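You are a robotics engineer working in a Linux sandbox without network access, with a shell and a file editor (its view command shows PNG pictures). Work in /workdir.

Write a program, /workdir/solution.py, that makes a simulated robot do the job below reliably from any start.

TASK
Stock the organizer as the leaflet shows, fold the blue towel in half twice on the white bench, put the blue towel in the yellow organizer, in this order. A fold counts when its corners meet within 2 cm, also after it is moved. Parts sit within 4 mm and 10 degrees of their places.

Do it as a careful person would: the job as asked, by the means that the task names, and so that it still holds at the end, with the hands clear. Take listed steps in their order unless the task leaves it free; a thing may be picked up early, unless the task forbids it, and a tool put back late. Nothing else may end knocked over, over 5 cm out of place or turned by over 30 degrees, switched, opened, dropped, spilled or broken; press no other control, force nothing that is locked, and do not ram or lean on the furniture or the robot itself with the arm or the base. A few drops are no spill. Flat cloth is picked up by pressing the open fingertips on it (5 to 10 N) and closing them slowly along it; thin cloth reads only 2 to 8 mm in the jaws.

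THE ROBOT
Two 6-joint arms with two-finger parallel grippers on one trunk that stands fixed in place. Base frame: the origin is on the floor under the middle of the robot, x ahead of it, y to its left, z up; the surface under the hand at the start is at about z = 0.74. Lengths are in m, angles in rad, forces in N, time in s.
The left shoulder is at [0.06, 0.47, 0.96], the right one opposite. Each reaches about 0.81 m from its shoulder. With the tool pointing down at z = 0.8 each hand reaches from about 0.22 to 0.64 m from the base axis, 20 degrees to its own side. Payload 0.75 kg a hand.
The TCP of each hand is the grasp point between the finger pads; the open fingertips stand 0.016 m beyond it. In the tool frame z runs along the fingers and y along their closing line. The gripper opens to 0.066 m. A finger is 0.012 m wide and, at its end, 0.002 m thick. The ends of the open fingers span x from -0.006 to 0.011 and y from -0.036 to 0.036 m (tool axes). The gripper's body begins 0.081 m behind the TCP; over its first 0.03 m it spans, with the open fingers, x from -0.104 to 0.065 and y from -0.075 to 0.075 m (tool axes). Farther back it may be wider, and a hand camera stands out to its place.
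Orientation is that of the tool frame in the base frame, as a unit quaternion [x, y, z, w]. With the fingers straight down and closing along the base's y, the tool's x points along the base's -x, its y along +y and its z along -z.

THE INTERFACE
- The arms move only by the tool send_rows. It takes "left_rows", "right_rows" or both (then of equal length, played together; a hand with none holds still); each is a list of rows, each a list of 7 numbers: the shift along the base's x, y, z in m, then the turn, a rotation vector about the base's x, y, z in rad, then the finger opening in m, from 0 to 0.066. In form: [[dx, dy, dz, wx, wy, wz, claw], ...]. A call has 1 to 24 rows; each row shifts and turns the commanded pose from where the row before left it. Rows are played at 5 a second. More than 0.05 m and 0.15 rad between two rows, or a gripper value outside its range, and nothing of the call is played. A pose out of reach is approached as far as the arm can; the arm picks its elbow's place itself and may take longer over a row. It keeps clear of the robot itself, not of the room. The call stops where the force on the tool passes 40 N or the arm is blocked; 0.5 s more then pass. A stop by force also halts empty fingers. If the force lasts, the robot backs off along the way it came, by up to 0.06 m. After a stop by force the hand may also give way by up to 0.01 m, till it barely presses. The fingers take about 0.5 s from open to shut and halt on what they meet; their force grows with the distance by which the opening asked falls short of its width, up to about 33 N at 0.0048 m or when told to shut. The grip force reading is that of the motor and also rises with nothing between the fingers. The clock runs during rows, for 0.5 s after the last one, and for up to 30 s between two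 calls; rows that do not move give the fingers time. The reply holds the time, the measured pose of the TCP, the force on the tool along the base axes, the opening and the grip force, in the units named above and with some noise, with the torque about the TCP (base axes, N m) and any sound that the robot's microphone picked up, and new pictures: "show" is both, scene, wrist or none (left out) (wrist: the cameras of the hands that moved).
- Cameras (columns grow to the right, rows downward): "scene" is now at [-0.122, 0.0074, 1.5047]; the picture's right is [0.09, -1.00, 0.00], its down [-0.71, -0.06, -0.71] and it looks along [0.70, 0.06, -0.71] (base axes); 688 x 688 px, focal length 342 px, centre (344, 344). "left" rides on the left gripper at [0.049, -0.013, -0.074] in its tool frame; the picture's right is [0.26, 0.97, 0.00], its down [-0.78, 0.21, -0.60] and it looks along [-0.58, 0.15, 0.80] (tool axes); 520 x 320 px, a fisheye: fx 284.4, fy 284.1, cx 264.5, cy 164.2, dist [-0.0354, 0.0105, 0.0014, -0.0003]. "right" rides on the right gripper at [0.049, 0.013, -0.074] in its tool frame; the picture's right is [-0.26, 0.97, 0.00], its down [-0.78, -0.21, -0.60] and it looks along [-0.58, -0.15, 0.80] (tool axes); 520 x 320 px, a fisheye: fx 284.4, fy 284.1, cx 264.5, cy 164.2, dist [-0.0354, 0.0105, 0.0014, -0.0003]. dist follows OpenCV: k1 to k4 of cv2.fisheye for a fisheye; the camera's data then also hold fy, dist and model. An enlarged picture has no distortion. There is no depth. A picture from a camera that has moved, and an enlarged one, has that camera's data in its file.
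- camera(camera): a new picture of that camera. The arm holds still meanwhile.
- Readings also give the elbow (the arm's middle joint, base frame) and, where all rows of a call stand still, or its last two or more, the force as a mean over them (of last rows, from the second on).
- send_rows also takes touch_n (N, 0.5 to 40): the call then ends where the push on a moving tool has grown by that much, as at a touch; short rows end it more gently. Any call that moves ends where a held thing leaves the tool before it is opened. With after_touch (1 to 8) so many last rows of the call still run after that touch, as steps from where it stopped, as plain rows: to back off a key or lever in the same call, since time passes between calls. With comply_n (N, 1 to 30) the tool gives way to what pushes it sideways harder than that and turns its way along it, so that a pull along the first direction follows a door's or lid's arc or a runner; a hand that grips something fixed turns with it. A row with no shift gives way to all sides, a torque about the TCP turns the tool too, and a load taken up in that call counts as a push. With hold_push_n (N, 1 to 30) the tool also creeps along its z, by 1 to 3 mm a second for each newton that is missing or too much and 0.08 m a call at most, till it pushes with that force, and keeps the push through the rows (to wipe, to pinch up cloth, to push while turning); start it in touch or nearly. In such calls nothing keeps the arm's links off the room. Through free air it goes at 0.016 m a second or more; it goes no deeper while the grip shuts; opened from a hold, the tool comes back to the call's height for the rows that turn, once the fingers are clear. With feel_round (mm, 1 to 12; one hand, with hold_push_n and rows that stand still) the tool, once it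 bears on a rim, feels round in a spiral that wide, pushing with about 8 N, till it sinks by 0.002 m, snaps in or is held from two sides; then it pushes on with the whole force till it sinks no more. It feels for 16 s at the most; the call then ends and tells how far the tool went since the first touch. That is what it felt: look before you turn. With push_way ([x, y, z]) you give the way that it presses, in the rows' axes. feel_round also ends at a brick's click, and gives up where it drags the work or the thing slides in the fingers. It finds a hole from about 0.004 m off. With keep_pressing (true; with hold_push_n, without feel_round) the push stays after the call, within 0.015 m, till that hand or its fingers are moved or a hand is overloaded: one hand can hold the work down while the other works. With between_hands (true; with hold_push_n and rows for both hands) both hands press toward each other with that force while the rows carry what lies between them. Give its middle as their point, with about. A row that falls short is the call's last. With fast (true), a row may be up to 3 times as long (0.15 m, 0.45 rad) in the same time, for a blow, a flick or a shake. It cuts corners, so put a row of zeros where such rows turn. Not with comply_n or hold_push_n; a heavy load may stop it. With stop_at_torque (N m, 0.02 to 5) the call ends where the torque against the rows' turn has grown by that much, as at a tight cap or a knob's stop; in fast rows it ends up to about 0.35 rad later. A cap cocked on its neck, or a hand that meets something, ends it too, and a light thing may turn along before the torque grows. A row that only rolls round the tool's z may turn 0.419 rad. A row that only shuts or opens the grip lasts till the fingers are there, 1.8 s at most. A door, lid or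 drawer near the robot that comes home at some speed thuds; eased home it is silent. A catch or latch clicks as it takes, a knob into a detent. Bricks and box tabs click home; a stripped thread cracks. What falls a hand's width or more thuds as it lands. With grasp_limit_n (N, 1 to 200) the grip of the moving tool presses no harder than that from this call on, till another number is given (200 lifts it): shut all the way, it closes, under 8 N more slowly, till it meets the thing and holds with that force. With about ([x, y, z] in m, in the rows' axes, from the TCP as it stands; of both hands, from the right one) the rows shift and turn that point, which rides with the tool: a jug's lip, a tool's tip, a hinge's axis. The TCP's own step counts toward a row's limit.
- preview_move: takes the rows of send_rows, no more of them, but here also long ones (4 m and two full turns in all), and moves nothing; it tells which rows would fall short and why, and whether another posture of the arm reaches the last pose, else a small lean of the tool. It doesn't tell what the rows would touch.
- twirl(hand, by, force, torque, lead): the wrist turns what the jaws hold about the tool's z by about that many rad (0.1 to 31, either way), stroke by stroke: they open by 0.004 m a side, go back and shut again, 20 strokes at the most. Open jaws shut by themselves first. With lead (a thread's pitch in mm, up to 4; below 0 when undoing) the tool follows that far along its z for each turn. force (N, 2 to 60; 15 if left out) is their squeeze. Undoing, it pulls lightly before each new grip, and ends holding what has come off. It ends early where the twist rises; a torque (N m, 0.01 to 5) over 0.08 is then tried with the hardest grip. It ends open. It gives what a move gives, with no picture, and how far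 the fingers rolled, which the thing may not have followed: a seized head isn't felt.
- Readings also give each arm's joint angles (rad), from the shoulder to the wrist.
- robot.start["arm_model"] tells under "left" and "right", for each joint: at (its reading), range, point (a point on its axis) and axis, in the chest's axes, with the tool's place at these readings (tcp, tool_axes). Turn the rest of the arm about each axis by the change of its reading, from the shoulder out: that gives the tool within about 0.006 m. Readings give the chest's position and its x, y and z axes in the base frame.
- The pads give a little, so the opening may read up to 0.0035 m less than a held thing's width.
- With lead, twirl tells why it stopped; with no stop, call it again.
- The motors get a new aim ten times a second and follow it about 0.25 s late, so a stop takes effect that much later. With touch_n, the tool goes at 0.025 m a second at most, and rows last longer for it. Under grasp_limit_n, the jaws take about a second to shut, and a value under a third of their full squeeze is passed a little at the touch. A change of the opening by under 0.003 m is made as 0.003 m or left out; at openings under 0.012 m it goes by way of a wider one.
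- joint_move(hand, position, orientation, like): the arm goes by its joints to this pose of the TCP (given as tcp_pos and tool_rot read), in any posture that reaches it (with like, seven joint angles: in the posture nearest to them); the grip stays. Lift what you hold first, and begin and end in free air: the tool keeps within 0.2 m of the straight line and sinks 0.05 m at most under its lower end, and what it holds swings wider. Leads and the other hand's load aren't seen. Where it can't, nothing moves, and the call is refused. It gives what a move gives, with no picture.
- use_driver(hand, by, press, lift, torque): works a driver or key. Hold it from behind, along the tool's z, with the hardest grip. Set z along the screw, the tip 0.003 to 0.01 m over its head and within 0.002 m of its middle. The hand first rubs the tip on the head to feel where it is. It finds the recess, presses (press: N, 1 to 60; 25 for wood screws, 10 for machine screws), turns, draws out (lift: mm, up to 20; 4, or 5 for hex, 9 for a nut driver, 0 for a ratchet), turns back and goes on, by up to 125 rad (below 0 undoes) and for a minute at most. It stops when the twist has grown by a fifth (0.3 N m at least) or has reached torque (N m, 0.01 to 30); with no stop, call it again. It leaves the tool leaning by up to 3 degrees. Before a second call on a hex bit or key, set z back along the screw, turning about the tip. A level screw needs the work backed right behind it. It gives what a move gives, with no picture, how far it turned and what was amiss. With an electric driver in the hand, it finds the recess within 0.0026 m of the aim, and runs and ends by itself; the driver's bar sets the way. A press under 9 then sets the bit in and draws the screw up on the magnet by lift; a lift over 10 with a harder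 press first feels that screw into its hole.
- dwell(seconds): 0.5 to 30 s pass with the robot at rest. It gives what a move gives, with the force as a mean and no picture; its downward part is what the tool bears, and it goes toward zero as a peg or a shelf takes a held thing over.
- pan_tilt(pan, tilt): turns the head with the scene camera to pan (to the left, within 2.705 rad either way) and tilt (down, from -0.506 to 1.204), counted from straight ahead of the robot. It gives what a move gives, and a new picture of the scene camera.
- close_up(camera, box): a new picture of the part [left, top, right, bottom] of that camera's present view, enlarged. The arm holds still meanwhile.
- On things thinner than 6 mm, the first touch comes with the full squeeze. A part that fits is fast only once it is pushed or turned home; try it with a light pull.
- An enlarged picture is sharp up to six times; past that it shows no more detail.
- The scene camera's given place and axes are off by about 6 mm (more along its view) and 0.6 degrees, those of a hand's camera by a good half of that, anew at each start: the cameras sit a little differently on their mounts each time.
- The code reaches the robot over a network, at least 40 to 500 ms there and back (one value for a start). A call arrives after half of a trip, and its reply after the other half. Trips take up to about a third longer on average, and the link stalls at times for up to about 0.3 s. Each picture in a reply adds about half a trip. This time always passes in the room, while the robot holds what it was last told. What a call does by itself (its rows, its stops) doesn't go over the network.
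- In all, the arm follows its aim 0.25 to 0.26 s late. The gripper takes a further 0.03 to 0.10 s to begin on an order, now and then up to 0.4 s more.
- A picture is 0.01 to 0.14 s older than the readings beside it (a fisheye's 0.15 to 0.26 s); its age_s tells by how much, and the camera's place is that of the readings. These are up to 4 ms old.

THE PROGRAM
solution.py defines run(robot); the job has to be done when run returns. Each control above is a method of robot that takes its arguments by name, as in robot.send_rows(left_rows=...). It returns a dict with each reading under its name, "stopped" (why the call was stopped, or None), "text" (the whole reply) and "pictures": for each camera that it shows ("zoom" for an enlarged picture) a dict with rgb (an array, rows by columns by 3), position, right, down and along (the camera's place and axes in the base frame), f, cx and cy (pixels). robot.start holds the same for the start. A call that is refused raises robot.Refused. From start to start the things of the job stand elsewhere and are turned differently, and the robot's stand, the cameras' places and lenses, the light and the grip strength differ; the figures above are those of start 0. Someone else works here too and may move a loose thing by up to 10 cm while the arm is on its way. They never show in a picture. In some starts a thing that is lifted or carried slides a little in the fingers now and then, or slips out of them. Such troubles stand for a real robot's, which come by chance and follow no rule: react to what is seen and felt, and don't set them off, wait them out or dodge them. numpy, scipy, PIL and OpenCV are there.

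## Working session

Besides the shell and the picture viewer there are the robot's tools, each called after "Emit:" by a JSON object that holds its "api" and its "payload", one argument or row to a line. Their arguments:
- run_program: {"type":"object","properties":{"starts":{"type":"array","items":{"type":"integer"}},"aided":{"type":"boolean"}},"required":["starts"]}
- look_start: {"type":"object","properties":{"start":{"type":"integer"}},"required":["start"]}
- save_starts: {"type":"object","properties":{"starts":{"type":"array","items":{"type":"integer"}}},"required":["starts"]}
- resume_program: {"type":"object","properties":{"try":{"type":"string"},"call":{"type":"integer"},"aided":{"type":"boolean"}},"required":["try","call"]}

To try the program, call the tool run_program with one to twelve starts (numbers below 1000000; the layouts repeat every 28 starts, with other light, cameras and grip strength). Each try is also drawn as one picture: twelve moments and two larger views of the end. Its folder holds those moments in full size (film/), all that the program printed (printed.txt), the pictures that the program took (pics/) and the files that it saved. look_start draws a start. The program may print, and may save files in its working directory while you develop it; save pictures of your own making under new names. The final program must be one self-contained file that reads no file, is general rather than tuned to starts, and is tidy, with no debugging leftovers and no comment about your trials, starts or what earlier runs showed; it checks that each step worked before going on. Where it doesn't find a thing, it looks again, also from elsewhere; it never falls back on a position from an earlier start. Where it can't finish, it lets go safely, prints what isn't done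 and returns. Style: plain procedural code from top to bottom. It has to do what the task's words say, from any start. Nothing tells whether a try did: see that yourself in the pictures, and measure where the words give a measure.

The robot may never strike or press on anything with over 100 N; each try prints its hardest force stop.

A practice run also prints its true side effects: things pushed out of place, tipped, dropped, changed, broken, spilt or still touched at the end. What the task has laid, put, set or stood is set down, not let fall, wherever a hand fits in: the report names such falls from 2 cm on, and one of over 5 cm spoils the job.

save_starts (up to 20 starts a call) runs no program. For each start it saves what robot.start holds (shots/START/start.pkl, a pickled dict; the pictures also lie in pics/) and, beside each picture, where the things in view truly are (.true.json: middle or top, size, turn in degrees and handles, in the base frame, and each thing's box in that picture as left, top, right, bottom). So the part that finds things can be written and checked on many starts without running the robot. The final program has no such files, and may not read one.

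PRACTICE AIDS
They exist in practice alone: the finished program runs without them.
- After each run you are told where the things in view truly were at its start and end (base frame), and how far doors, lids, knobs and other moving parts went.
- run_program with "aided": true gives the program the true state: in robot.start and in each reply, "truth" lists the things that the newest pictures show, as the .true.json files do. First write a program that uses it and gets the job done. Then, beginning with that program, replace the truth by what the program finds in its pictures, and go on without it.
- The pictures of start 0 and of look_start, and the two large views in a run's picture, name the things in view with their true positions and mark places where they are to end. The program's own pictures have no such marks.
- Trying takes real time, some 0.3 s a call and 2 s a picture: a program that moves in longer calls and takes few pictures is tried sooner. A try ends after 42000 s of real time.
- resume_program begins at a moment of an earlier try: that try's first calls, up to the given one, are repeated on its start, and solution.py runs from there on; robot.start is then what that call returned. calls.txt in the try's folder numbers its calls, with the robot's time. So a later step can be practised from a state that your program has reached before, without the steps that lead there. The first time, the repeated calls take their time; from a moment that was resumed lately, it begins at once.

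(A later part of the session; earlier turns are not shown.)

```bash
cd /workdir; cp dev/p5_towel.py dev/old_p5_082.py; cp dev/p6_fold.py dev/old_p6_082.py; grep ' right ' runs/083_start1/log.txt | sed -e 's/right hand would fall short//; s/another posture of the arm reaches the last pose//; s/(1 is at the shoulder)//' | awk '$5==0' | cut -c1-150; cat dev/p5_towel.py
```

```text
4 right -0.03 -0.8 0 00111111 : row 1, 2, 6 (row 1: joint 5 at its end ; short by 0.047 m and 0.0 rad; )
4 right -0.03 0 0 00111111 : row 1, 2 (row 1: joint 5 at its end ; short by 0.045 m and 0.035 rad; )
4 right -0.03 0.8 0 00111111 : row 1, 2, 6 (row 1: joint 5 at its end ; short by 0.044 m and 0.087 rad; )
4 right -0.03 1.57 0 00111111 : row 1, 2, 6 (row 1: joint 5 at its end ; short by 0.042 m and 0.14 rad; )
4 right -0.03 2.4 0 00111111 : row 1, 2, 6 (row 1: joint 5 at its end ; short by 0.042 m and 0.175 rad; )
4 right 0.04 -0.8 0 00111111 : row 1, 2, 3, 6 (row 1: joint 5 at its end ; short by 0.104 m and 0.017 rad; )
4 right 0.04 0 0 00111111 : row 1, 2, 3 (row 1: joint 5 at its end ; short by 0.103 m and 0.087 rad; )
4 right 0.04 0.8 0 00111111 : row 1, 2, 3, 6 (row 1: joint 5 at its end ; short by 0.102 m and 0.209 rad; )
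4 right 0.04 1.57 0 00111111 : row 1, 2, 3, 6 (row 1: joint 5 at its end ; short by 0.102 m and 0.297 rad; )
4 right 0.04 2.4 0 00111111 : row 1, 2, 3, 6 (row 1: joint 5 at its end ; short by 0.099 m and 0.401 rad; )


# ---------------------------------------------------------------- seeing the towel

CLOTH = BENCH + 0.002
SIDES = np.array([0.297, 0.333])
# Where the towel is, where grips on it have failed, and toward which heading its corners lie while it is folded.
TOWEL = {'middle': np.array([0.5, 0.3]), 'missed': [], 'loose': None}


def is_blue(rgb):
    colour = cv2.GaussianBlur(rgb.astype(np.float32), (0, 0), 0.7)
    return (colour[..., 2] > 1.25 * colour[..., 0] + 4) & (colour[..., 2] > 1.05 * colour[..., 1])


def area_of(outline):
    return cross(outline, np.roll(outline, -1, 0)).sum() / 2


def centre_of(outline):
    ahead = np.roll(outline, -1, 0)
    return cross(outline, ahead) @ (outline + ahead) / (6 * area_of(outline))


def towel_outline(camera):
    """The outline of the towel on the bench, counterclockwise in steps of 2 mm."""
    grid = level_grid((0.55, 0.2), 0.68, 0.001, CLOTH)[260:-300]
    blue = is_blue(sample(camera, grid)) & (grid[..., :2] @ TOP['inward'][1] > TOP['edges'][1])
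    blue = cv2.morphologyEx(blue.astype(np.uint8), cv2.MORPH_CLOSE, np.ones((3, 3)))
    contours = cv2.findContours(blue, cv2.RETR_EXTERNAL, cv2.CHAIN_APPROX_NONE)[0]
    contour = max(contours, key=cv2.contourArea, default=None)
    if contour is None or cv2.contourArea(contour) < 4000:
        return None
    points = grid[contour[:, 0, 1], contour[:, 0, 0], :2]
    points = (np.roll(points, 1, 0) + points + np.roll(points, -1, 0)) / 3
    if area_of(points) < 0:
        points = points[::-1]
    along = np.r_[0, np.cumsum(norm(np.diff(points, axis=0)))]
    return np.column_stack([np.interp(np.arange(0, along[-1], 0.002), along, points[:, k]) for k in (0, 1)])


def outline_corners(outline):
    """The points of the outline that can be taken between the fingers, with how much each is like a true corner."""
    ahead, behind = np.roll(outline, -14, 0) - outline, np.roll(outline, 14, 0) - outline
    angles = np.arctan2(cross(ahead, behind), (ahead * behind).sum(1)) % (2 * np.pi)
    found = []
    for index in np.argsort(angles):
        if angles[index] > 2.45:
            break
        if any(norm(outline[index] - other['point']) < 0.04 for other in found):
            continue
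        straight = []
        for way in (1, -1):
            side = outline[(index + way * np.arange(2, 160)) % len(outline)]
            lengths = [n for n in range(8, 158, 6) if np.abs(cross(side[:n] - side[0], unit(side[n] - side[0]))).max() < 0.004]
            straight.append(0.002 * max(lengths, default=4))
        square = np.exp(-((angles[index] - np.pi / 2) / 0.6) ** 2)
        found.append({'point': outline[index], 'inward': unit(unit(ahead[index]) + unit(behind[index])),
                      'angle': angles[index], 'straight': straight,
                      'quality': square * (0.4 + 0.3 * sum(min(length / 0.15, 1) for length in straight))})
    return found


def edge_length(pair):
    return norm(pair['left']['point'] - pair['right']['point'])


def frame_of(pair):
    """The ways along the edge between two corners, from right to left, and away from the robot."""
    along = unit(pair['left']['point'] - pair['right']['point'])
    return along, np.array([along[1], -along[0]])


def box_of(outline):
    """The smallest box round an outline: its middle, its long and short side and the long one's heading."""
    middle, (a, b), angle = cv2.minAreaRect(outline.astype(np.float32))
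    return np.array(middle), max(a, b), min(a, b), np.radians(angle) + np.pi / 2 * (b > a)


def fit_sides(outline):
    """Where the outline's four sides meet, counterclockwise from near right, how much of each corner is missing, and how crooked the sides are."""
    middle, _, _, angle = box_of(outline)
    turn = rot_z(wrap(4 * angle) / 4)[:2, :2]
    local = (outline - middle) @ turn
    room, lines, crooked = np.abs(local).max(0) - np.abs(local), [], 0
    for axis, sign in ((0, -1), (1, -1), (0, 1), (1, 1)):
        points = local[(sign * local[:, axis] > 0) & (room[:, axis] < 0.06) & (room[:, 1 - axis] > 0.035)]
        if len(points) < 20:
            return None, np.full(4, np.inf), np.inf
        slope, offset = np.polyfit(points[:, 1 - axis], points[:, axis], 1)
        crooked = max(crooked, np.abs(points[:, axis] - slope * points[:, 1 - axis] - offset).max())
        lines.append(np.r_[np.roll([1, -slope], axis), -offset])
    meets = np.cross(lines, np.roll(lines, -1, 0))
    corners = middle + meets[:, :2] / meets[:, 2:] @ turn.T
    return corners, cKDTree(outline).query(corners)[0], crooked


def side_lengths(corners):
    """The lengths of the near, right, far and left side."""
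    return norm(corners - np.roll(corners, 1, 0))


def look_at_towel(robot):
    """The towel's outline in the scene camera's view."""
    stand_aside(robot)
    middle = at(TOWEL['middle'], CLOTH)
    for half in (0.25, 0.36, 0.6, 0.3):
        camera = scene_zoom(robot, middle, half)
        outline = towel_outline(camera)
        if outline is not None:
            middle = at(centre_of(outline), CLOTH)
            pixels = project(camera, np.column_stack([outline, np.full(len(outline), CLOTH)]))
            if pixels.min() > 4 and (pixels.max(0) < np.subtract(camera['rgb'].shape[1::-1], 5)).all():
                TOWEL['middle'] = middle[:2]
                TOWEL['camera'] = camera  #dev
                learn_offset(outline)  #dev
                return outline
    raise GiveUp('the towel is not to be seen')


def corner_in(camera, corner, within=0.025):
    """Where a camera shows this corner, or None."""
    grid = level_grid(corner['point'], within + 0.007, 0.0005, CLOTH)
    blue = cv2.morphologyEx(is_blue(sample(camera, grid)).astype(np.uint8), cv2.MORPH_OPEN, np.ones((3, 3)))
    shifts = grid[blue > 0, :2] - corner['point']
    if len(shifts) < 200:
        return None
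    depth = shifts @ corner['inward'] + 0.3 * np.abs(cross(shifts, corner['inward']))
    shift = shifts[depth < depth.min() + 0.001].mean(0)
    return corner['point'] + shift if norm(shift) < within else None


def edge_in(camera, point, front, level=CLOTH):
    """How far beyond a point a camera shows the towel's edge that faces this heading. Or None."""
    steps = np.stack(np.meshgrid(np.arange(0.025, -0.025, -0.0005), np.arange(-0.025, 0.025, 0.001)), -1)
    blue = is_blue(sample(camera, on_organizer(steps, level, np.r_[point, front])))
    rows = blue.any(1) & ~blue[:, 0]
    return np.percentile(steps[0, np.argmax(blue[rows], 1), 0], 70) if rows.sum() > 15 else None


# ---------------------------------------------------------------- handling cloth

BODY_RIMS = np.array([np.add(middle, np.multiply(half, (x, y, 1))) for middle, half in BODY for x in (-1, 1)
                      for y in np.linspace(-1, 1, int(half[1] / 0.012) + 1)])


def leaning(hand, point, axes, toward, angles, tip=None):
    """The poses with the fingertips at a point that lean further by these angles toward a heading, and which of them are possible."""
    axes = rot_z(toward) @ rot_y(-angles) @ rot_z(-toward) @ axes
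    positions = point - np.einsum('nij,nj->ni', axes, low_tip(axes) if tip is None else tip + 0 * axes[:, 0])
    fine = reaches(hand, positions, axes) & reaches(hand, positions - 0.008 * UP, axes)
    return positions, axes, fine & (sunk(TOP['heights'], BODY_RIMS, positions, axes) < -0.006)


def reaching(hand, point, yaw, lean=0, pitch=0, toward=None, most=1.2, tip=None):
    """The pose with the fingertips at a point that leans so much, or more or less toward a heading as the reach asks for. Or None."""
    toward = bearing(point - SHOULDER[hand]) if toward is None else toward
    more = np.arange(-max(lean, 0), most, 0.02)
    positions, axes, fine = leaning(hand, point, rot_y(pitch) @ tool(yaw, lean), toward, more, tip)
    best = np.argmin(np.abs(more) + 25 * strain(hand, positions, axes) + 10 * ~fine)
    return (positions[best], axes[best]) if fine.any() else None


def level_tips(hand, point, yaw, lean=0, most=0.8):
    """As reaching, with both fingertips at the same height."""
    outward = heading(yaw) @ (point - SHOULDER[hand])[:2] > 0
    return reaching(hand, point, yaw, lean, 0, yaw if outward else yaw + np.pi, most - lean if outward else min(most, 0.5))


def effort(hand, pose):
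    return np.arccos(min(-pose[1][2, 2], 1)) + 15 * strain(hand, *pose)


def rolled(pose, yaw, angle):
    """The pose turned about its fingertips so that the finger to the left of the heading yaw stands higher."""
    axes = rot(angle * at(heading(yaw), 0)) @ pose[1]
    return pose[0] + (pose[1] - axes) @ low_tip(axes), axes


def tips(hand):
    return point_of(hand, ARM[hand]['tip'])


def holds_cloth(hand):
    return 'tip' in ARM[hand] and ARM[hand]['width'] > 0.0008


def follow_on(robot, paths, **options):
    """Follows the paths to their ends, also where the joints' friction is read as a force and stops the call."""
    count, done = max(map(len, paths.values())), 0
    paths = {hand: [tcp(hand)] + path + path[-1:] * (count - len(path)) for hand, path in paths.items()}
    for _ in range(3):
        reply = follow(robot, {hand: path[done + 1:] for hand, path in paths.items()}, **options)
        if not reply['stopped']:
            break
        done = min(np.argmin(sum(norm([pose[0] for pose in path] - tcp(hand)[0]) for hand, path in paths.items())), count - 1)
    return reply


def hover(robot, grips, show='wrist'):
    """Brings each hand's open fingertips over the pose of its grip. Returns the hands' cameras."""
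    paths = {}
    for hand, grip in grips.items():
        (position, axes), path = grip['pose'], [tcp(hand)]
        if norm((path[0][0] - position)[:2]) > 0.05:
            path += line(hand, path[-1], (at(position, 0.89) - 0.03 * axes[:, 2] * [1, 1, 0], axes), 0.048)
        paths[hand] = path[1:] + line(hand, path[-1], (position + 0.035 * UP, axes), 0.048)
        ARM[hand]['grip'] = grip['opening']
    if not show:
        return follow_on(robot, paths)
    pictures = follow_on(robot, {hand: path + path[-1:] * 3 for hand, path in paths.items()}, show=show)['pictures']
    return {hand: hand_camera(pictures[hand], hand, ARM[hand]['read'], ARM[hand]['error']) if hand in pictures
            else hand_view(robot, hand) for hand in grips}


def press_down(robot, grips):
    """Sets the fingertips down from just over their poses, making up for where the joints' friction leaves them."""
    poses = {hand: grip['pose'] for hand, grip in grips.items()}
    follow(robot, {hand: line(hand, tcp(hand), (position + 0.01 * UP, axes), 0.02) for hand, (position, axes) in poses.items()})
    depths = {hand: np.interp(norm(tcp(hand)[0] - SHOULDER[hand]), [0.35, 0.55], [0.004, 0.007]) for hand in grips}
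    follow(robot, {hand: line(hand, tcp(hand), (position - at(0.5 * (tcp(hand)[0] - position), depths[hand]), axes), 0.007)
                   for hand, (position, axes) in poses.items()})
    for hand, grip in grips.items():
        ARM[hand].update(tip=low_tip(grip['pose'][1]), yaw=grip['yaw'], lean=grip.get('lean', 0), pitch=0)
    log('    down', *[(mm(tcp(hand)[0] - p), mm(turn_between(a, tcp(hand)[1]))) for hand, (p, a) in poses.items()])


def rub(robot, goals, push, step=0.007):
    """Moves each hand's fingers slowly to an opening while their tips press and drift by a shift."""
    start = {hand: ARM[hand]['grip'] for hand in goals}
    shares = np.linspace(0, 1, int(max(abs(opening - start[hand]) for hand, (opening, _) in goals.items()) / step) + 2)
    for _ in range(2):
        shares = np.r_[shares[0], shares[0], shares, 1]
        reply = send(robot, {hand: [(share * at(drift, 0), DOWN) for share in shares] for hand, (_, drift) in goals.items()},
                     {hand: start[hand] + (opening - start[hand]) * shares[1:] for hand, (opening, _) in goals.items()},
                     hold_push_n=push, push_way=[0, 0, -1])
        if not reply['stopped']:
            break
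        done = min((ARM[hand]['width'] - start[hand]) / (opening - start[hand]) for hand, (opening, _) in goals.items())
        shares = np.unique(np.r_[shares[shares > done], 1])
    for hand, (opening, _) in goals.items():
        ARM[hand]['slack'][1], ARM[hand]['grip'] = 1, opening


def raise_tips(robot, hands, height):
    follow_on(robot, {hand: line(hand, tcp(hand), (tcp(hand)[0] + (BENCH + height - tips(hand)[2]) * UP, tcp(hand)[1]), 0.012)
                      for hand in hands})


def leave_cloth(robot, hands):
    """Raises the hands, which open wide once they are off the cloth."""
    level = max(tips(hand)[2] for hand in hands) - BENCH
    if min(ARM[hand]['grip'] for hand in hands) < 0.045:
        raise_tips(robot, hands, level + 0.012)
        send(robot, {hand: [ARM[hand]['read']] * 2 for hand in hands}, {hand: [0.05] for hand in hands})
    raise_tips(robot, hands, level + 0.05)
    for hand in hands:
        del ARM[hand]['tip']


def let_go(robot, hands, opening=0.03):
    send(robot, {hand: [ARM[hand]['read']] * 3 for hand in hands}, {hand: [0.012, opening] for hand in hands})
    leave_cloth(robot, hands)


def close_on_cloth(robot, grips, push=7, step=0.007, tries=1):
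    """Presses the open fingertips down and closes them slowly. Tells whether all of them hold cloth, and else lets go."""
    empty = grips
    for more in range(tries):
        if more:
            hover(robot, empty, None)
        press_down(robot, empty)
        rub(robot, {hand: (0, grip['drift']) for hand, grip in empty.items()}, push + 3 * more, step)
        raise_tips(robot, empty, 0.014)
        log('    closed', *[(hand, ARM[hand]['width'], nearest_true(tips(hand))) for hand in empty])
        empty = {hand: dict(grip, opening=grip['opening'] + 0.006) for hand, grip in empty.items() if not holds_cloth(hand)}
        if not empty:
            return True
    let_go(robot, list(grips))
    return False


def grip_yaw(hand, corner, turn, across=False):
    """The yaw for taking a corner that is then turned by so much, closing along its middle line or across it. Or None."""
< truncated lines 295-452 >
...es]
                   for hand, poses in paths.items()}, hold_push_n=8, push_way=[0, 0, -1])
    log('   wheeled', *[(mm(tcp(hand)[0] - paths[hand][-1][0]), ARM[hand]['force']) for hand in ARM])
    leave_cloth(robot, list(ARM))
    TOWEL['middle'] = place
    return True


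# ---------------------------------------------------------------- pulling the towel open

def room_at(points):
    """How far points are inside the free part of the bench."""
    return np.min([bench_margin(points), organizer_gap(points), leaflet_gap(points)], axis=0)


def within_reach(hand, points):
    return (0.2 < norm(points - SHOULDER[hand][:2])) & (norm(points - SHOULDER[hand][:2]) < 0.655)


def worth_trying(outline):
    """The outline's corners other than the ends of a fold, those counting less where a grip has failed."""
    return [dict(corner, quality=corner['quality'] * 0.2 ** sum(norm(corner['point'] - point) < 0.03 for point in TOWEL['missed']))
            for corner in outline_corners(outline) if TOWEL['loose'] is None or corner['inward'] @ heading(TOWEL['loose']) < -0.4]


def trail(body, way, lengths):
    """A flat thing is dragged by a point, its middle lying at body from there. Returns its turn and its travel."""
    arm = 1.2 * norm(body)
    before = wrap(bearing(-body) - way)
    after = 2 * np.arctan(np.tan(before / 2) * np.exp(-lengths / arm))
    return after - before, lengths + arm * np.log(np.cos(before / 2) ** 2 / np.cos(after / 2) ** 2)


def possible_drags(hand, hull, centre, corner):
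    """For each drag by this corner that the room allows: its end, the towel's turn and the towel's travel."""
    point, lengths, drags = corner['point'], np.arange(0.04, 0.5, 0.025), []
    least = min(room_at(hull).min() - 0.02, 0.0)
    for way in bearing(point - centre) + np.radians(np.arange(-90, 91, 10)):
        turns, travels = trail(centre - point, way, lengths)
        ends = point + lengths[:, None] * heading(way)
        hulls = ends[:, None] + (hull - point) @ np.swapaxes(rot_z(turns), 1, 2)[:, :2, :2]
        fine = (room_at(hulls).min(1) > least) & (room_at(ends) > 0.035) & within_reach(hand, ends) & (organizer_gap(ends) > 0.055)
        for k in range(np.argmin(np.r_[fine, False])):
            drags.append({'hand': hand, 'corner': corner, 'end': ends[k], 'turn': turns[k], 'travel': travels[k],
                          'way': way, 'hull': hulls[k], 'body': centre - point})
    return drags


def carried(drag, points):
    return drag['end'] + (points - drag['corner']['point']) @ rot_z(drag['turn'])[:2, :2].T


def plan_drag(outline, history):
    """The drag that pulls out the most cloth or brings a corner to the right hand, also counting the next one. Or None."""
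    hull = cv2.approxPolyDP(cv2.convexHull(outline.astype(np.float32)), 0.006, True)[:, 0].astype(float)
    centre, corners = centre_of(outline), worth_trying(outline)
    for corner in corners:
        out = unit(corner['point'] - centre)
        corner['short'] = max(norm(SIDES) - np.ptp(hull @ out), 0)
        corner['fresh'] = 1 / (1 + 3 * sum(weight * max(out @ way, 0) ** 4 for way, weight in history))

    def gain(drag):
        corner, right = drag['corner'], SHOULDER['right'][:2]
        spread = min(drag['travel'], 1.6 * corner['short'] + 0.02, 0.28)
        handed = ramp(norm(drag['end'] - right), 0.68, 0.6) - ramp(norm(corner['point'] - right), 0.68, 0.6)
        return corner['quality'] * corner['fresh'] * (spread + 0.25 * max(handed, 0)) * (1 - 0.25 * abs(drag['turn']))

    best = (0, None)
    for corner in corners:
        hand = next((hand for hand in ARM if can_take(hand, corner, 0)), None)
        drags = sorted(possible_drags(hand, hull, centre, corner) if hand else [], key=lambda drag: -gain(drag))
        for drag in drags[:6] + drags[6::12]:
            later = [0]
            for other in corners:
                moved = dict(other, point=carried(drag, other['point']))
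                if other is not corner and other['quality'] > 0.25 and within_reach('left', moved['point']) and room_at(moved['point']) > 0.01:
                    later += map(gain, possible_drags('left', drag['hull'], carried(drag, centre), moved))
            score = gain(drag) + 0.3 * max(later) + 0.1 * min(room_at(drag['hull']).min(), 0)
            if score > best[0]:
                best = (score, drag)
    return best[1]


def drag_towel(robot, drag):
    hand, corner = drag['hand'], drag['corner']
    if not take_corner(robot, hand, corner, drag['turn']):
        return False
    start, way = tips(hand)[:2], []
    length = norm(drag['end'] - start)
    for gone in np.linspace(0, length, 8)[1:]:
        way.append([*(start + gone * unit(drag['end'] - start)), CLOTH + min(0.014, 0.004 + 0.2 * (length - gone)),
                    ARM[hand]['yaw'] + trail(drag['body'], drag['way'], gone)[0]])
    lead_cloth(robot, {hand: way})
    smooth_out(robot, [hand])
    TOWEL['middle'] = carried(drag, corner['point'] + drag['body'])
    return True


def fold_corner():
    """Where the towel's near right corner is to lie for folding."""
    x = max(TOP['edges'][0] + 0.04, 0.3)
    return np.array([x, max(organizer_corners()[:, 1].max() + 0.04, np.interp(x, [0.3, 0.4], [0.01, -0.04]))])


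def hang_out(robot, hand):
    """Lifts the towel by the one hand that holds it till it hangs free, and draws it out on the bench."""
    (x, y), start, yaw = fold_corner(), tips(hand)[:2], wrap(ARM[hand]['yaw'])
    first, last = ((x + 0.1, y + 0.05), (x + 0.12, y + 0.42)) if hand == 'left' else ((x + 0.06, y + 0.08), (x + 0.16, y + 0.06))
    first, last, ARM[hand]['yaw'] = np.array(first), np.array(last), yaw
    end = -0.5 * SIDE[hand] + np.clip(yaw + 0.5 * SIDE[hand], -1.2, 1.2)
    ARM[hand]['lean'], TOWEL['loose'] = 0, None
    lead_cloth(robot, {hand: [[*start, max(tips(hand)[2], BENCH + 0.12), yaw], [start[0], max(start[1], first[1] - 0.1), BENCH + 0.35, end],
                              [*first, BENCH + 0.45, end]]}, 0.04)
    robot.dwell(seconds=1)
    lead_cloth(robot, {hand: [[*(first + share * (last - first)), BENCH + z, end]
                              for share, z in ((0.12, 0.39), (0.45, 0.24), (0.85, 0.08), (1, 0.02))]})
    smooth_out(robot, [hand])
    TOWEL['middle'] = (first + last) / 2


def shake_out(robot, outline):
    """Hangs a tangled towel from one point, which leaves a true corner lying free at its other end."""
    corners = sorted(worth_trying(outline), key=lambda corner: -corner['quality'])
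    for hand, corner in [(hand, corner) for hand in ARM for corner in corners if corner['quality'] > 0.15 and can_take(hand, corner, 0)][:1]:
        if take_top_corner(robot, hand, corner, 0):
            return hang_out(robot, hand)
    inside = outline[::10] + 0.03 * unit(centre_of(outline) - outline[::10])
    for hand in ARM:
        for point in inside[np.argsort(-room_at(inside))]:
            yaw = bearing(point - SHOULDER[hand][:2])
            pose = level_tips(hand, at(point, CLOTH + 0.003), yaw)
            if (pose is not None and (room_at(point) > 0.02 or beyond_tray(point) < -0.04)
                    and all(norm(point - missed) > 0.03 for missed in TOWEL['missed'])):
                grips, ARM[hand]['inner'] = {hand: {'pose': pose, 'yaw': yaw, 'opening': OPEN, 'drift': (0, 0)}}, 0
                hover(robot, grips)
                TOWEL['missed'].append(point)
                return close_on_cloth(robot, grips, step=0.013) and hang_out(robot, hand)
    raise GiveUp('the towel lies out of reach')


def turn_for(pair):
    return wrap(np.pi / 2 - bearing(pair['left']['point'] - pair['right']['point']))


def best_pair(outline):
    """The two corners, one for each hand, that most likely are the ends of one edge. Returns that likelihood too."""
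    corners, best = worth_trying(outline), (0, None)
    for pair in ({'right': right, 'left': left} for right in corners for left in corners if left is not right):
        edge, turn = bearing(pair['left']['point'] - pair['right']['point']), turn_for(pair)
        angles = np.array([wrap(edge - bearing(pair['right']['inward'])), wrap(bearing(pair['left']['inward']) - edge - np.pi)])
        square = np.exp(-np.sum(((angles * np.sign(angles.sum()) - np.pi / 4) / 0.55) ** 2))
        score = (np.sqrt(pair['left']['quality'] * pair['right']['quality']) * (0.25 + 0.75 * square) * (1 - 0.1 * abs(turn))
                 * ramp(edge_length(pair), 0.18, 0.27) * ramp(edge_length(pair), 0.36, 0.34)
                 * np.prod([ramp(norm(pair[hand]['point'] - SHOULDER[hand][:2]), 0.95, 0.58) for hand in ARM]))
        if score > best[0] and abs(turn) < 1.9 and all(can_take(hand, pair[hand], turn) for hand in ARM):
            best = (score, pair)
    return best


def lead_edge(robot, stations, width, y, step=0.03):
    """Carries the edge held by both hands through stations (x, z over the bench), square to the robot, so wide and about y."""
    edge = tips('left') - tips('right')
    start = np.r_[(tips('left') + tips('right')) / 2, norm(edge), wrap(bearing(edge) - np.pi / 2)]
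    goals = np.array([[x, y, BENCH + z, width, 0] for x, z in stations])
    states = np.vstack([np.linspace(start, goals[0], 7)[1:], goals[1:]])
    return lead_cloth(robot, {hand: [[*(state[:2] + SIDE[hand] * state[3] / 2 * heading(state[4] + np.pi / 2)), state[2],
                                      ARM[hand]['yaw'] + state[4] - start[4]] for state in states] for hand in ARM}, step)


def quick_path(hand, points):
    """The poses through these points of the holding fingertips that ask the least speed of the joints."""
    arm, more = ARM[hand], np.arange(-ARM[hand]['lean'], 1.2, 0.04)
    options = [leaning(hand, point, tool(arm['yaw'], arm['lean']), bearing(point - SHOULDER[hand]), more, arm['tip']) for point in points]
    cost, paths, before = 0 * more, [[]] * len(more), None
    for positions, axes, fine in options:
        joints = inverse(hand, positions, axes)
        total = cost + ((joints[:, None] - (joints if before is None else before)) ** 4).sum(-1)
        paths = [paths[k] + [pose] for k, pose in zip(total.argmin(1), zip(positions, axes))]
        cost, before = total.min(1) + 0.001 * np.abs(more) + 0.1 * strain(hand, positions, axes) + 100 * ~fine, joints
    log('    quick', hand, cost.min(), np.round([np.arccos(min(1, -p[1][2, 2])) for p in paths[cost.argmin()]], 2), np.round(np.abs(np.diff([inverse(hand, *p) for p in paths[cost.argmin()]], axis=0)).max(1) / 0.2, 2))
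    return paths[cost.argmin()]


def swing(robot, shifts):
    """Lets what hangs from the hands come to rest, then moves them fast through these shifts (x, z), so that it swings out and lands flat."""
    paths = {hand: quick_path(hand, [tips(hand) + [x, 0, z] for x, z in [(0, 0), *shifts]]) for hand in ARM}
    follow_on(robot, {hand: line(hand, tcp(hand), path[0], 0.02, 0.08) for hand, path in paths.items()})
    note(robot.dwell(seconds=2.5))
    follow(robot, {hand: path[1:] for hand, path in paths.items()}, fast=True)


def drop_out(robot):
    """Lays the towel down after a hand has lost it."""
    for hand in ARM:
        if 'tip' in ARM[hand] and not holds_cloth(hand):
            let_go(robot, [hand])
    for hand in ARM:
        if 'tip' in ARM[hand]:
            stand_aside(robot)
            hang_out(robot, hand)


def span():
    return norm(tips('left') - tips('right'))


def draw_taut(robot):
    """Parts the hands till the edge between them holds them back."""
    def part(step):
        before = span()
        lead_cloth(robot, {'left': [[*(tips('left') + [0, step, 0]), ARM['left']['yaw']]]}, 0.008)
        log('     part', mm(span()), mm(span() - before), ARM['left']['force'])
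        return span() - before

    while span() < 0.315 and part(0.015) > 0.009:
        pass
    part(-0.008)


def corner_again(robot, corner):
    """The corner as it lies now that the towel may have been shifted."""
    outline = towel_outline(scene_zoom(robot, at(corner['point'], CLOTH), 0.25))
    alike = [other for other in (outline_corners(outline) if outline is not None else [])
             if other['inward'] @ corner['inward'] > 0.7 and norm(other['point'] - corner['point']) < 0.07]
    return min(alike, key=lambda other: norm(other['point'] - corner['point']), default=corner)


def spread_towel(robot, pair, take, way):
    """Hangs the towel from two corners, casts its other end ahead (way 1) or back (way -1) and lays it down.
    Tells whether it took hold."""
    if not take(robot, 'right', pair['right'], turn_for(pair)):
        return False
    if not take(robot, 'left', corner_again(robot, pair['left']), turn_for(pair)):
        smooth_out(robot, ['right'])
        return False
    (near, right), width, TOWEL['loose'] = fold_corner(), np.clip(span() - 0.01, 0.2, 0.29), None
    log('   spread', way, mm(edge_length(pair)), mm(span()), [ARM[hand]['width'] for hand in ARM])
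    if (lead_cloth(robot, {hand: [[*tips(hand)[:2], BENCH + 0.08, ARM[hand]['yaw']]] for hand in ARM})
            and lead_edge(robot, [(min(near + 0.05, 0.4), 0.33)], width, right + 0.012 + width / 2, 0.04)):
        draw_taut(robot)
    if not all(map(holds_cloth, ARM)):
        drop_out(robot)
        return True
    width, length = span(), SIDES[int(span() < 0.302)]
    farthest, y = 0.06 + np.sqrt(0.73 ** 2 - (right + 0.482) ** 2), right + 0.012 + width / 2
    end = max(TOP['edges'][0] + 0.035, 0.32) if way > 0 else min(near + length, farthest - 0.015)
    x = min(end + length - 0.335, farthest - 0.235) if way > 0 else min(near + 0.33, farthest)
    lead_edge(robot, [(x, length + 0.015)], width, y, 0.3 if way > 0 else 0.05)
    swing(robot, np.array([(0.12, -0.01), (0.24, -0.01), (0.155, -0.066), (0.15, -0.185), (0.125, -0.75 * length)]) * [way, 1])
    outline = towel_outline(scene_zoom(robot, at((x + way * 0.2, y), CLOTH), 0.25))
    thrown = 0 if outline is None else np.max(way * (outline[:, 0] - x), where=np.abs(outline[:, 1] - y) < 0.08, initial=0)
    peek(robot, 'cast', at_=np.array([0.55, y, 0.78]), half=0.24); log('    thrown', mm(thrown), mm(x))
    end += 0.08 * (way > 0 and thrown < 0.25)
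    lead_edge(robot, [(end + way * 0.07, 0.05), (end + way * 0.025, 0.018), (end, 0.01)], width, y)
    for hand in ARM:
        ARM[hand]['inner'] = abs(ARM[hand]['inner']) * np.sign(heading(ARM[hand]['yaw'] + np.pi / 2) @ [way, -SIDE[hand]])
    smooth_out(robot, list(ARM))
    TOWEL['middle'] = np.array([end + way * length / 2, y])
    return True


def pull_in(robot, outline):
    """Draws a towel that hangs over the bench's near edge farther onto it. Tells whether there was room."""
    middle, way = centre_of(outline), min(room_at(outline[outline[:, 0] > outline[:, 0].mean()] + [0.07, 0]).min() + 0.06, 0.07)
    point = middle + [0.25 * np.ptp(outline[:, 0]), 0]
    return way > 0.02 and any(shove(robot, place, place + [way, 0], 0) for place in (point, middle))
```

```bash
cd /workdir; cat dev/p6_fold.py; cat dev/e28.py dev/x_par.py
```

```text
# ---------------------------------------------------------------- folding the towel

INSET = {'left': 0.024, 'right': 0.016}      # how far from its sides the towel's end is held


def near_pair(corners):
    """The near corners of four."""
    edge = bearing(corners[3] - corners[0])
    return {hand: {'point': corners[k], 'inward': heading(edge - np.pi / 2 - SIDE[hand] * np.pi / 4)} for hand, k in (('left', 3), ('right', 0))}


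def lies_as(outline, shares, leeway=1):
    """The corners of the towel and its sides' full lengths, if it lies flat with these shares of them ahead and across. Else None."""
    corners, missing, crooked = fit_sides(outline)
    log('   fit', shares, corners is not None and (mm(side_lengths(corners)), mm(missing), mm(crooked), mm(corners[0])))
    if crooked < 0.008 * leeway and missing.max() < 0.016 * leeway:
        for sides in (SIDES[::-1], SIDES):
            if np.abs(side_lengths(corners) - np.tile((sides * shares)[::-1], 2) - 0.002).max() < 0.013 * leeway:
                return corners, sides
    return None


def side_grip(hand, point, along):
    """A hand's pinch just inside this point of the towel's side. Or None."""
    for yaw in bearing(-SIDE[hand] * along) + SIDE[hand] * np.array([0, 0.15, 0.3]):
        pose = level_tips(hand, at(point - 0.016 * SIDE[hand] * along, CLOTH + 0.001), yaw, 0, 0.95)
        if pose is not None:
            return {'pose': pose, 'yaw': yaw, 'lean': np.arcsin(pose[1][:2, 2] @ heading(yaw)), 'opening': 0.04, 'drift': (0, 0)}
    return None


def flat_half(outline, thrown):
    """If the towel's far half lies flat: the middles of its sides, its length and its breadth. Else None.
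    Unless that end was thrown there, the whole towel must lie flat."""
    corners = outline_corners(outline)
    for pair in ({'right': right, 'left': left} for right in corners for left in corners if left is not right):
        length, breadth = SIDES[::-1] if edge_length(pair) < 0.309 else SIDES
        beyond = (outline - pair['right']['point']) @ frame_of(pair)[1] + length / 2 + 0.02
        if (abs(turn_for(pair)) > 0.5 or abs(edge_length(pair) - breadth + 0.002) > 0.012 or beyond.min() > 0.065 - length / 2
                or area_of(outline) < (0.87 if thrown else 0.95) * SIDES.prod()):
            continue
        half = outline[beyond > 0]
        found, missing, crooked = fit_sides(np.vstack([half, half - 2 * beyond[beyond > 0, None] * frame_of(pair)[1]]))
        log('   half', mm(edge_length(pair)), mm(missing[1:3]), mm(crooked) if crooked < 1 else '', mm(np.ptp(beyond)))
        if crooked < 0.0065 and missing[1:3].max() < 0.011:
            for hand, point in (('right', found[1]), ('left', found[2])):
                side = outline[np.argmin(norm(outline - point + length / 2 * frame_of(pair)[1]))]
                pair[hand] = {'point': point + (length / 2 + 0.003) * unit(side - point)}
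            return pair, length, breadth
    return None


def middle_grips(pair):
    grips = {hand: side_grip(hand, pair[hand]['point'], frame_of(pair)[0]) for hand in ARM}
    return grips if all(grips.values()) else None


def fold_first(robot, pair, length, breadth):
    """Lifts the towel by its middle line and lays both halves down toward the robot. Tells whether it did."""
    along = frame_of(pair)[0]
    for hand, camera in hover(robot, middle_grips(pair)).items():
        beyond = edge_in(camera, pair[hand]['point'], bearing(SIDE[hand] * along))
        pair[hand]['point'] += (beyond or 0) * SIDE[hand] * along
        dump(camera, 'side_' + hand[0]); log('   side edge', hand, beyond and mm(beyond), mm(pair[hand]['point']))
    if not middle_grips(pair) or not close_on_cloth(robot, middle_grips(pair), 8, 0.006, 3):
        return False
    (x, y), width = fold_corner() + [0.12, breadth / 2], breadth - 0.022
    log('   middle', *[mm(tips(hand) - at(pair[hand]['point'], BENCH)) for hand in ARM], [round(float(ARM[hand]['lean']), 2) for hand in ARM], mm(span() - width))
    ends = {hand: tips(hand)[:2] + SIDE[hand] * along * (width - span()) / 2 for hand in ARM}
    if not lead_cloth(robot, {hand: [[*ends[hand], BENCH + z, bearing(-SIDE[hand] * along)] for z in (0.04, length / 2 + 0.022)]
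                              for hand in ARM}, 0.025):
        drop_out(robot)
        return False
    peek(robot, 'hang0', at_=np.array([x, y, 0.85]), half=0.22)
    lead_edge(robot, [(x, length / 2 + 0.022)], width, y)
    lead_edge(robot, [(x, length / 2 + 0.022)], width, y, 0.3)
    if PAR.get('jiggle'): peek(robot, 'hangj', at_=np.array([x, y, 0.85]), half=0.22); lead_edge(robot, [(x + d, length / 2 + 0.03) for d in (0.025, -0.025, 0.025, -0.025, 0)], width, y, 0.05); robot.dwell(seconds=1)  #dev
    peek(robot, 'hang1', at_=np.array([x, y, 0.85]), half=0.22)
    swing(robot, np.array([(-0.12, 0), (-0.08, -0.07), (-0.02, -0.14), (0.01, -0.16)]) * [1, length / SIDES[1]])
    peek(robot, 'landed', at_=np.array([x - 0.05, y, 0.76]), half=0.22)
    lead_edge(robot, [(x + 0.025, 0.012), (x + 0.05, 0.008)], width, y, 0.015)
    open_along(robot, np.array([1, 0]))
    leave_cloth(robot, list(ARM))
    TOWEL.update(middle=np.array([x - 0.03, y]), loose=np.pi)
    return True


def open_along(robot, way):
    """Opens both hands while they go on a little way, which leaves the cloth lying."""
    send(robot, {hand: [(share * at(0.012 * way, 0.004), DOWN) for share in (0, 0.2, 0.6, 1, 1)] for hand in ARM},
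         {hand: [0.012, 0.035, 0.05, 0.05] for hand in ARM})


def curling(hand, point, inward, side, bite, roll, lean=0):
    """The grip on an edge: the finger on one side rests on the towel, the other comes up to it along the bench. Or None."""
    yaw, opening = bearing(inward) - side * np.pi / 2, bite + 0.014
    pose = level_tips(hand, at(point + (bite - opening / 2) * inward, CLOTH + 0.001), yaw, lean, 0.95)
    return pose and {'pose': rolled(pose, yaw, side * roll), 'yaw': yaw, 'lean': lean, 'opening': opening, 'drift': opening / 2 * inward}


def end_grips(pair):
    """Both hands' grips for the folded towel's end between two corners, or None."""
    along, ahead = frame_of(pair)
    leans = {'left': np.interp(edge_length(pair), [0.14, 0.17], [0.33, 0.15]), 'right': 0.72}      # which keep the hands apart
    grips = {hand: curling(hand, corner['point'] - SIDE[hand] * INSET[hand] * along, ahead, SIDE[hand], 0.036, 0.054, leans[hand])
             for hand, corner in pair.items()}
    fine = all(grips[hand] and room_at(pair[hand]['point']) > 0.012 for hand in ARM)
    return grips if fine and hands_gap(grips['left']['pose'], grips['right']['pose']) > 0.012 else None


def lead_end(robot, frame, insets, stations, step=0.02):
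    """Leads the held end through stations: the way ahead of a left corner (x, y, heading), the height and the hands' pitch.
    The hands keep to their insets from the left side."""
    return lead_cloth(robot, {hand: [[*on_organizer((x, -insets[k]), BENCH + z, frame), frame[2] - SIDE[hand] * np.pi / 2,
                                      ARM[hand]['lean'], pitch / (1 + k)] for x, z, pitch in stations]
                              for k, hand in enumerate(ARM)}, step)


def far_end(camera, guess, width):
    """The far left corner (x, y, heading) of the half that lies, from its far edge and the sides next to it."""
    blue = is_blue(camera['rgb'])
    bare = ~blue & (cv2.GaussianBlur(camera['rgb'], (0, 0), 1).mean(2) > 0.45 * WHITE['scene'].mean())
    shades = cv2.GaussianBlur(np.dstack([blue, bare]).astype(np.float32), (0, 0), 2)
    marks = np.array([(0, -y, 1, 0, 1) for y in np.arange(0.004, width - 0.02, 0.004)]
                     + [(-x, y, 0, side, weight * (1.5 - x / 0.06)) for x in np.arange(0.004, 0.08, 0.004)
                        for y, side, weight in ((0, 1, 1), (-width, -1, 0.4))])

    def score(poses):
        inside, outside = (sample(camera, on_organizer(marks[:, :2] + way * marks[:, 2:4], CLOTH + 0.002, poses), shades)
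                           for way in (-0.0025, 0.0025))
        return (inside[..., 0] * outside[..., 1]) @ marks[:, 4]

    steps = np.meshgrid(np.arange(-0.06, 0.061, 0.004), np.arange(-0.04, 0.041, 0.004), np.arange(-0.45, 0.46, 0.05))
    poses = guess + np.stack(steps, -1).reshape(-1, 3)
    pose, best = climb(score, poses[np.argmax(score(poses))], [0.002, 0.002, 0.025])
    log('   far end', mm(pose), '%.1f' % best, nearest_true(at(pose, CLOTH)))
    return pose if best > 10 else guess.copy()


def iron(robot, corner):
    """Pins the folded towel with one finger and strokes out over its corner (x, y, heading) with the other."""
    yaw = corner[2] - np.pi / 2
    pose = level_tips('left', on_organizer((-0.044, -0.016), CLOTH + 0.006, corner), yaw)
    if pose is not None:
        grips = {'left': {'pose': rolled(pose, yaw, 0.06), 'yaw': yaw, 'opening': 0.008}}
        hover(robot, grips, None)
        press_down(robot, grips)
        rub(robot, {'left': (OPEN, 0.029 * heading(corner[2]))}, 4, 0.01)
        leave_cloth(robot, ['left'])


def fold_second(robot, pair, length, breadth):
    """Takes both layers by their near end and turns them over onto the far end, like a page.
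    Returns the corner (x, y, heading) where they meet, or None."""
    camera = hover(robot, end_grips(pair))['left']
    seen = corner_in(camera, pair['left'])
    dump(camera, 'over_l'); log('   over', seen is not None and (mm(seen - pair['left']['point']), nearest_true(at(seen, CLOTH))))
    pair['left']['point'] = pair['left']['point'] if seen is None else seen
    if not end_grips(pair) or not close_on_cloth(robot, end_grips(pair), 10, 0.006):
        return None
    back, insets = length - 0.055, (pair['left']['point'] - tips('left')[:2]) @ frame_of(pair)[0] - 0.002 + np.array([0, span() + 0.003])
    log('   insets', mm(insets), mm(hands_gap(tcp('left'), tcp('right'))))
    guess = np.array([max(TOP['edges'][0] + length / 2 + 0.015, 0.245 + back), tips('left')[1] + insets[0], -0.03])
    held = lead_end(robot, guess, insets, [(tips('left')[0] - guess[0] - 0.015, 0.04, -0.1), (-back, 0.085, 0)])
    camera = scene_zoom(robot, on_organizer((-0.05, -0.07), CLOTH + 0.02, guess), 0.17); dump(camera, 'up_s')
    corner = far_end(camera, guess, breadth)
    tell(robot, corner, 'held', ['left'])
    if not held or not lead_end(robot, corner, insets, [(0.01 - length / 2, 0.088, 0.1), (-0.09, 0.06, 0.25), (-0.06, 0.037, 0.3)]):
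        lead_end(robot, guess, insets, [(-back, 0.08, 0), (-back, 0.02, 0)])
        let_go(robot, list(ARM), 0.05)
        return None
    for short, z in ((0.038, 0.025), (0.03, 0.016)):
        camera = hand_view(robot, 'left'); dump(camera, 'near_l')
        seen = corner_in(camera, {'point': corner[:2], 'inward': -heading(corner[2] + np.pi / 4)})
        log('   corner', seen is not None and (mm(seen - corner[:2]), nearest_true(at(seen, CLOTH))))
        corner[:2] = corner[:2] if seen is None else seen
        lead_end(robot, corner, insets, [(-short, z, 0.3)], 0.013)
    tell(robot, corner, 'low2', ['left'])
    open_along(robot, heading(corner[2]))
    lead_end(robot, corner, insets, [(-0.012, 0.016, 0), (0.024, 0.014, 0)], 0.013)
    leave_cloth(robot, list(ARM))
    TOWEL.update(middle=on_organizer((-length / 4, -breadth / 2), 0, corner)[:2], loose=corner[2] + np.pi / 4)
    return corner


def fold_again(robot, corners, length):
    """Turns the folded towel so that its open side faces left, and folds it from its near end. Returns as fold_second."""
    axis = bearing(corners[3] + corners[2] - corners[0] - corners[1])
    for _ in range(4):
        if abs(axis) > 0.3 or end_grips(near_pair(corners)) is None:
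            if not wheel(robot, corners.mean(0), axis, 0.1, fold_corner() + [length / 2, 0.09], -axis - 0.05):
                return None
            TOWEL['loose'] = np.pi / 2
        else:
            corner = fold_second(robot, near_pair(corners), length, edge_length(near_pair(corners)) - 0.002)
            if corner is not None:
                return corner
        found = lies_as(look_at_towel(robot), [1, 0.5], 1.3)
        snap('turned'); log('  TURNED', true_gaps(), found is not None)
        if found is None:
            break
        corners = found[0]
        axis = bearing(corners[1] + corners[2] - corners[0] - corners[3])
    return None


def open_towel(robot, outline, state):
    """Does one thing toward laying the towel flat: spreads it from two corners, pulls it in, drags it by a corner or shakes it out."""
    (score, pair), folded = best_pair(outline), TOWEL['loose'] is not None
    enough = 0.28 * 0.7 ** len(state['drags']) * np.interp(area_of(outline) / SIDES.prod(), [0.55, 0.8], [1, 0.3])
    state['tries'] += 1
    if score < 0.28 and np.sum(outline[:, 0] < TOP['edges'][0] + 0.012) > 12 and state['pulls'] < 2:
        snap('pull %.2f' % score)
        state['pulls'] += 1
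        if pull_in(robot, outline):
            return
    drag = plan_drag(outline, state['drags']) if score < enough and not folded else None
    if state['tries'] > 7 + 3 * (score > 0.4) or (drag is None and score < 0.06):
        snap('shake %.2f' % score)
        shake_out(robot, outline)
        state.update(drags=[], tries=0, pulls=0, way=1)
    elif drag is not None:
        snap('drag %.2f' % score, [(drag['corner']['point'], drag['end'])])
        if not drag_towel(robot, drag):
            return
        state['drags'] = [(rot_z(drag['turn'])[:2, :2] @ way, 0.6 * weight) for way, weight in state['drags'] + [(-unit(drag['body']), 1.6)]]
        state['way'] = 1
    else:
        snap('pair %.2f' % score, [(pair['right']['point'], pair['left']['point'])])
        if not spread_towel(robot, pair, take_top_corner if folded or (PAR.get('pinch') and score > 0.5) else take_corner, state['way']):
            return
        state.update(drags=[], pulls=0, way=-state['way'])
    TOWEL['missed'].clear()


def fold_towel(robot):
    """Opens the heap and folds the towel twice. Tells whether the folds came out right."""
    state, failed = {'drags': [], 'tries': 0, 'pulls': 0, 'way': 1}, False
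    for _ in range(60):
        outline = look_at_towel(robot)
        log('LOOK', 'area %.2f' % (area_of(outline) / SIDES.prod()))
        flat = flat_half(outline, state['way'] < 0)
        if flat is None or middle_grips(flat[0]) is None or failed:
            failed = False
            open_towel(robot, outline, state)
            continue
        snap('fold')
        if not fold_first(robot, *flat):
            failed = True
            continue
        state.update(tries=0, way=1)
        half = lies_as(look_at_towel(robot), [0.5, 1], 1.3)
        snap('F1'); log('FOLD1', true_gaps(), half is not None); corner_dumps(robot, 'F1c')
        if half is not None: inspect(robot, half[0][3], -np.pi / 4, 'F1l', ['left']); inspect(robot, half[0][0], np.pi / 4, 'F1r', ['right'])  #dev
        if half is not None and pair_gap() > 0.021: continue  #dev
        corner = half and fold_again(robot, half[0], flat[2])
        if corner is not None:
            quarter = lies_as(look_at_towel(robot), [0.5, 0.5])
            snap('F2'); log('FOLD2', spread4(), true_gaps(), quarter is not None); corner_dumps(robot, 'F2c')
            inspect(robot, corner[:2], corner[2] - 3 * np.pi / 4, 'F2', ['left'], True)  #dev
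            iron(robot, corner)
            quarter = lies_as(look_at_towel(robot), [0.5, 0.5])
            snap('F2i'); log('IRONED', spread4(), true_gaps(), quarter is not None); corner_dumps(robot, 'F2ic')
            inspect(robot, corner[:2], corner[2] - 3 * np.pi / 4, 'F2i', ['left'], True)  #dev
            if quarter is not None:
                return True
    return False


# ---------------------------------------------------------------- putting the towel away

TRAY, HALF_TRAY = np.array([0.055, 0]), np.array([0.106, 0.123])


def tray_entry():
    """The heading over the tray's nearest free wall, and how far that wall is from the tray's middle."""
    walls = ((-np.pi / 2, HALF_TRAY[1]), (np.pi, HALF_TRAY[0]), (np.pi / 2, HALF_TRAY[1]))
    return min(((wrap(ORGANIZER['pose'][2] + way), half) for way, half in walls), key=lambda wall: abs(wall[0] + np.pi / 2))


def turn_to(robot, outline, front, goal, place):
    """Shoves the folded towel to a place, with the side that faces the heading front toward the heading goal.
    Returns its outline and that side's heading."""
    for _ in range(3):
        middle, _, _, angle = box_of(outline)
        front += wrap(4 * (angle - front)) / 4
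        turn = wrap(goal - front)
        if abs(turn) < 0.22 and norm(place - middle) < 0.035:
            break
        if not any(shove(robot, middle, middle + share * (place - middle), turn) for share in (1, 0.7, 0.4, 0)):
            shove(robot, middle, place, 0)
            turn = 0
        outline, front = look_at_towel(robot), front + turn
        log('  TURNED', true_gaps(), box_of(outline))
    return outline, front + wrap(4 * (box_of(outline)[3] - front)) / 4


def crease_grip(point, front, bite=0.02):
    return curling('right', point, -heading(front), 1, bite, 0.2)


def take_crease(robot, outline, front):
    """Takes the folded towel by the very edge of the crease that faces this heading. Tells whether it holds it."""
    middle, way = box_of(outline)[0], heading(front)
    point = middle + ((outline - middle) @ way)[np.abs(cross(way, outline - middle)) < 0.01].max() * way
    for bite in (0.02, 0.027):
        grip = crease_grip(point, front, bite)
        beyond = grip and edge_in(hover(robot, {'right': grip})['right'], point, front, CLOTH + 0.005)
        log('   crease', beyond)
        point = point + (beyond or 0) * way
        grip = crease_grip(point, front, bite)
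        if beyond is not None and grip and close_on_cloth(robot, {'right': grip}, 8, 0.006):
            return True
    return False


def draw_into_tray(robot, depth):
    """Draws the held towel, which is so deep, over the wall into the tray and lets go."""
    (entry, half), tray = tray_entry(), on_organizer(TRAY + [0.012, 0], 0)[:2]
    peek(robot, 'T1', ['right'])
    end = min(depth / 2 - 0.01, half - 0.045)
    stations = ((-half - 0.027, 0.8), (-0.05, 0.8), (end, 0.78), (end, FLOOR + 0.014))
    lead_cloth(robot, {'right': [[*tips('right')[:2], 0.785, ARM['right']['yaw']]]
                       + [[*(tray + along * heading(entry)), z, entry + np.pi / 2] for along, z in stations]}, 0.02)
    peek(robot, 'T3', ['right'])
    let_go(robot, ['right'], 0.036)
    TOWEL.update(middle=tray, loose=entry - 3 * np.pi / 4)


def beyond_tray(outline):
    """How far the outline reaches over the tray's walls."""
    return (np.abs(in_organizer(outline) - TRAY) - HALF_TRAY).max()


def put_towel_in(robot):
    """Puts the folded towel, whose last crease faces the robot, in the tray. Tells whether it lies within the walls."""
    front, outline = np.pi, look_at_towel(robot)
    for _ in range(6):
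        (entry, half), tray, middle = tray_entry(), on_organizer(TRAY, 0)[:2], box_of(outline)[0]
        if beyond_tray(outline) < 0.006:
            return True
        if beyond_tray(middle[None]) < -0.03:
            shove(robot, middle, tray, 0, FLOOR + 0.002)
        else:
            if organizer_gap(outline).min() > -0.02:
                place = tray - (half + 0.125) * heading(entry)
                while crease_grip(place + 0.11 * heading(entry) + [0.02, 0.02], entry) is None and place[0] > 0.4:
                    place = place - [0.01, 0]
                outline, front = turn_to(robot, outline, front, entry, place)
                snap('staged')
                TOWEL['loose'] = front - 3 * np.pi / 4
            front += wrap(4 * (box_of(outline)[3] - front)) / 4
            if take_crease(robot, outline, front):
                draw_into_tray(robot, np.ptp(outline @ heading(front)))
        outline = look_at_towel(robot)
        snap('T', mid=(0.52, -0.15)); log('PUT', true_gaps(), box_of(outline), mm(beyond_tray(outline)))
    return beyond_tray(outline) < 0.006

def run(robot):
    begin(robot); LIMIT[0] = TRUTH['time'] + 1100; PAR['pinch'] = start_no() in (1, 3, 7, 9, 21, 4); PAR['jiggle'] = start_no() in (0, 1, 2, 3, 9, 13)
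    try:
        look_over_bench(robot); back = make_room(robot)
        for n in NIPPLES: n.update(state='seated', middle=seat_of(n), axis=UP)
        TOP['towel'] = False; TOP['heights'] = widened(height_map(), 0.012)
        while fold_towel(robot):
            if LIMIT[0] - TRUTH['time'] < 80: LIMIT[0] = TRUTH['time'] + 80
            ok = put_towel_in(robot); log('IN', ok, spread4()); corner_dumps(robot, 'Tc')
            inspect(robot, tc().mean(0)[:2], bearing(TOWEL['middle'] - tc().mean(0)[:2]), 'T', ['right', 'left'])
    except GiveUp as e: log('GIVEUP', e)

VAR = ['']; PAR = {}
def pop():
    Q = json.load(open('/workdir/dev/queue.json'))
    if 'mock' not in os.getcwd(): json.dump(Q[1:], open('/workdir/dev/queue.json', 'w'))
    return Q[int(os.environ.get('V', 0))]
def show(robot, tag):
    outline = look_at_towel(robot); snap(tag); log(tag, spread4(), true_gaps(), box_of(outline)); return outline
```

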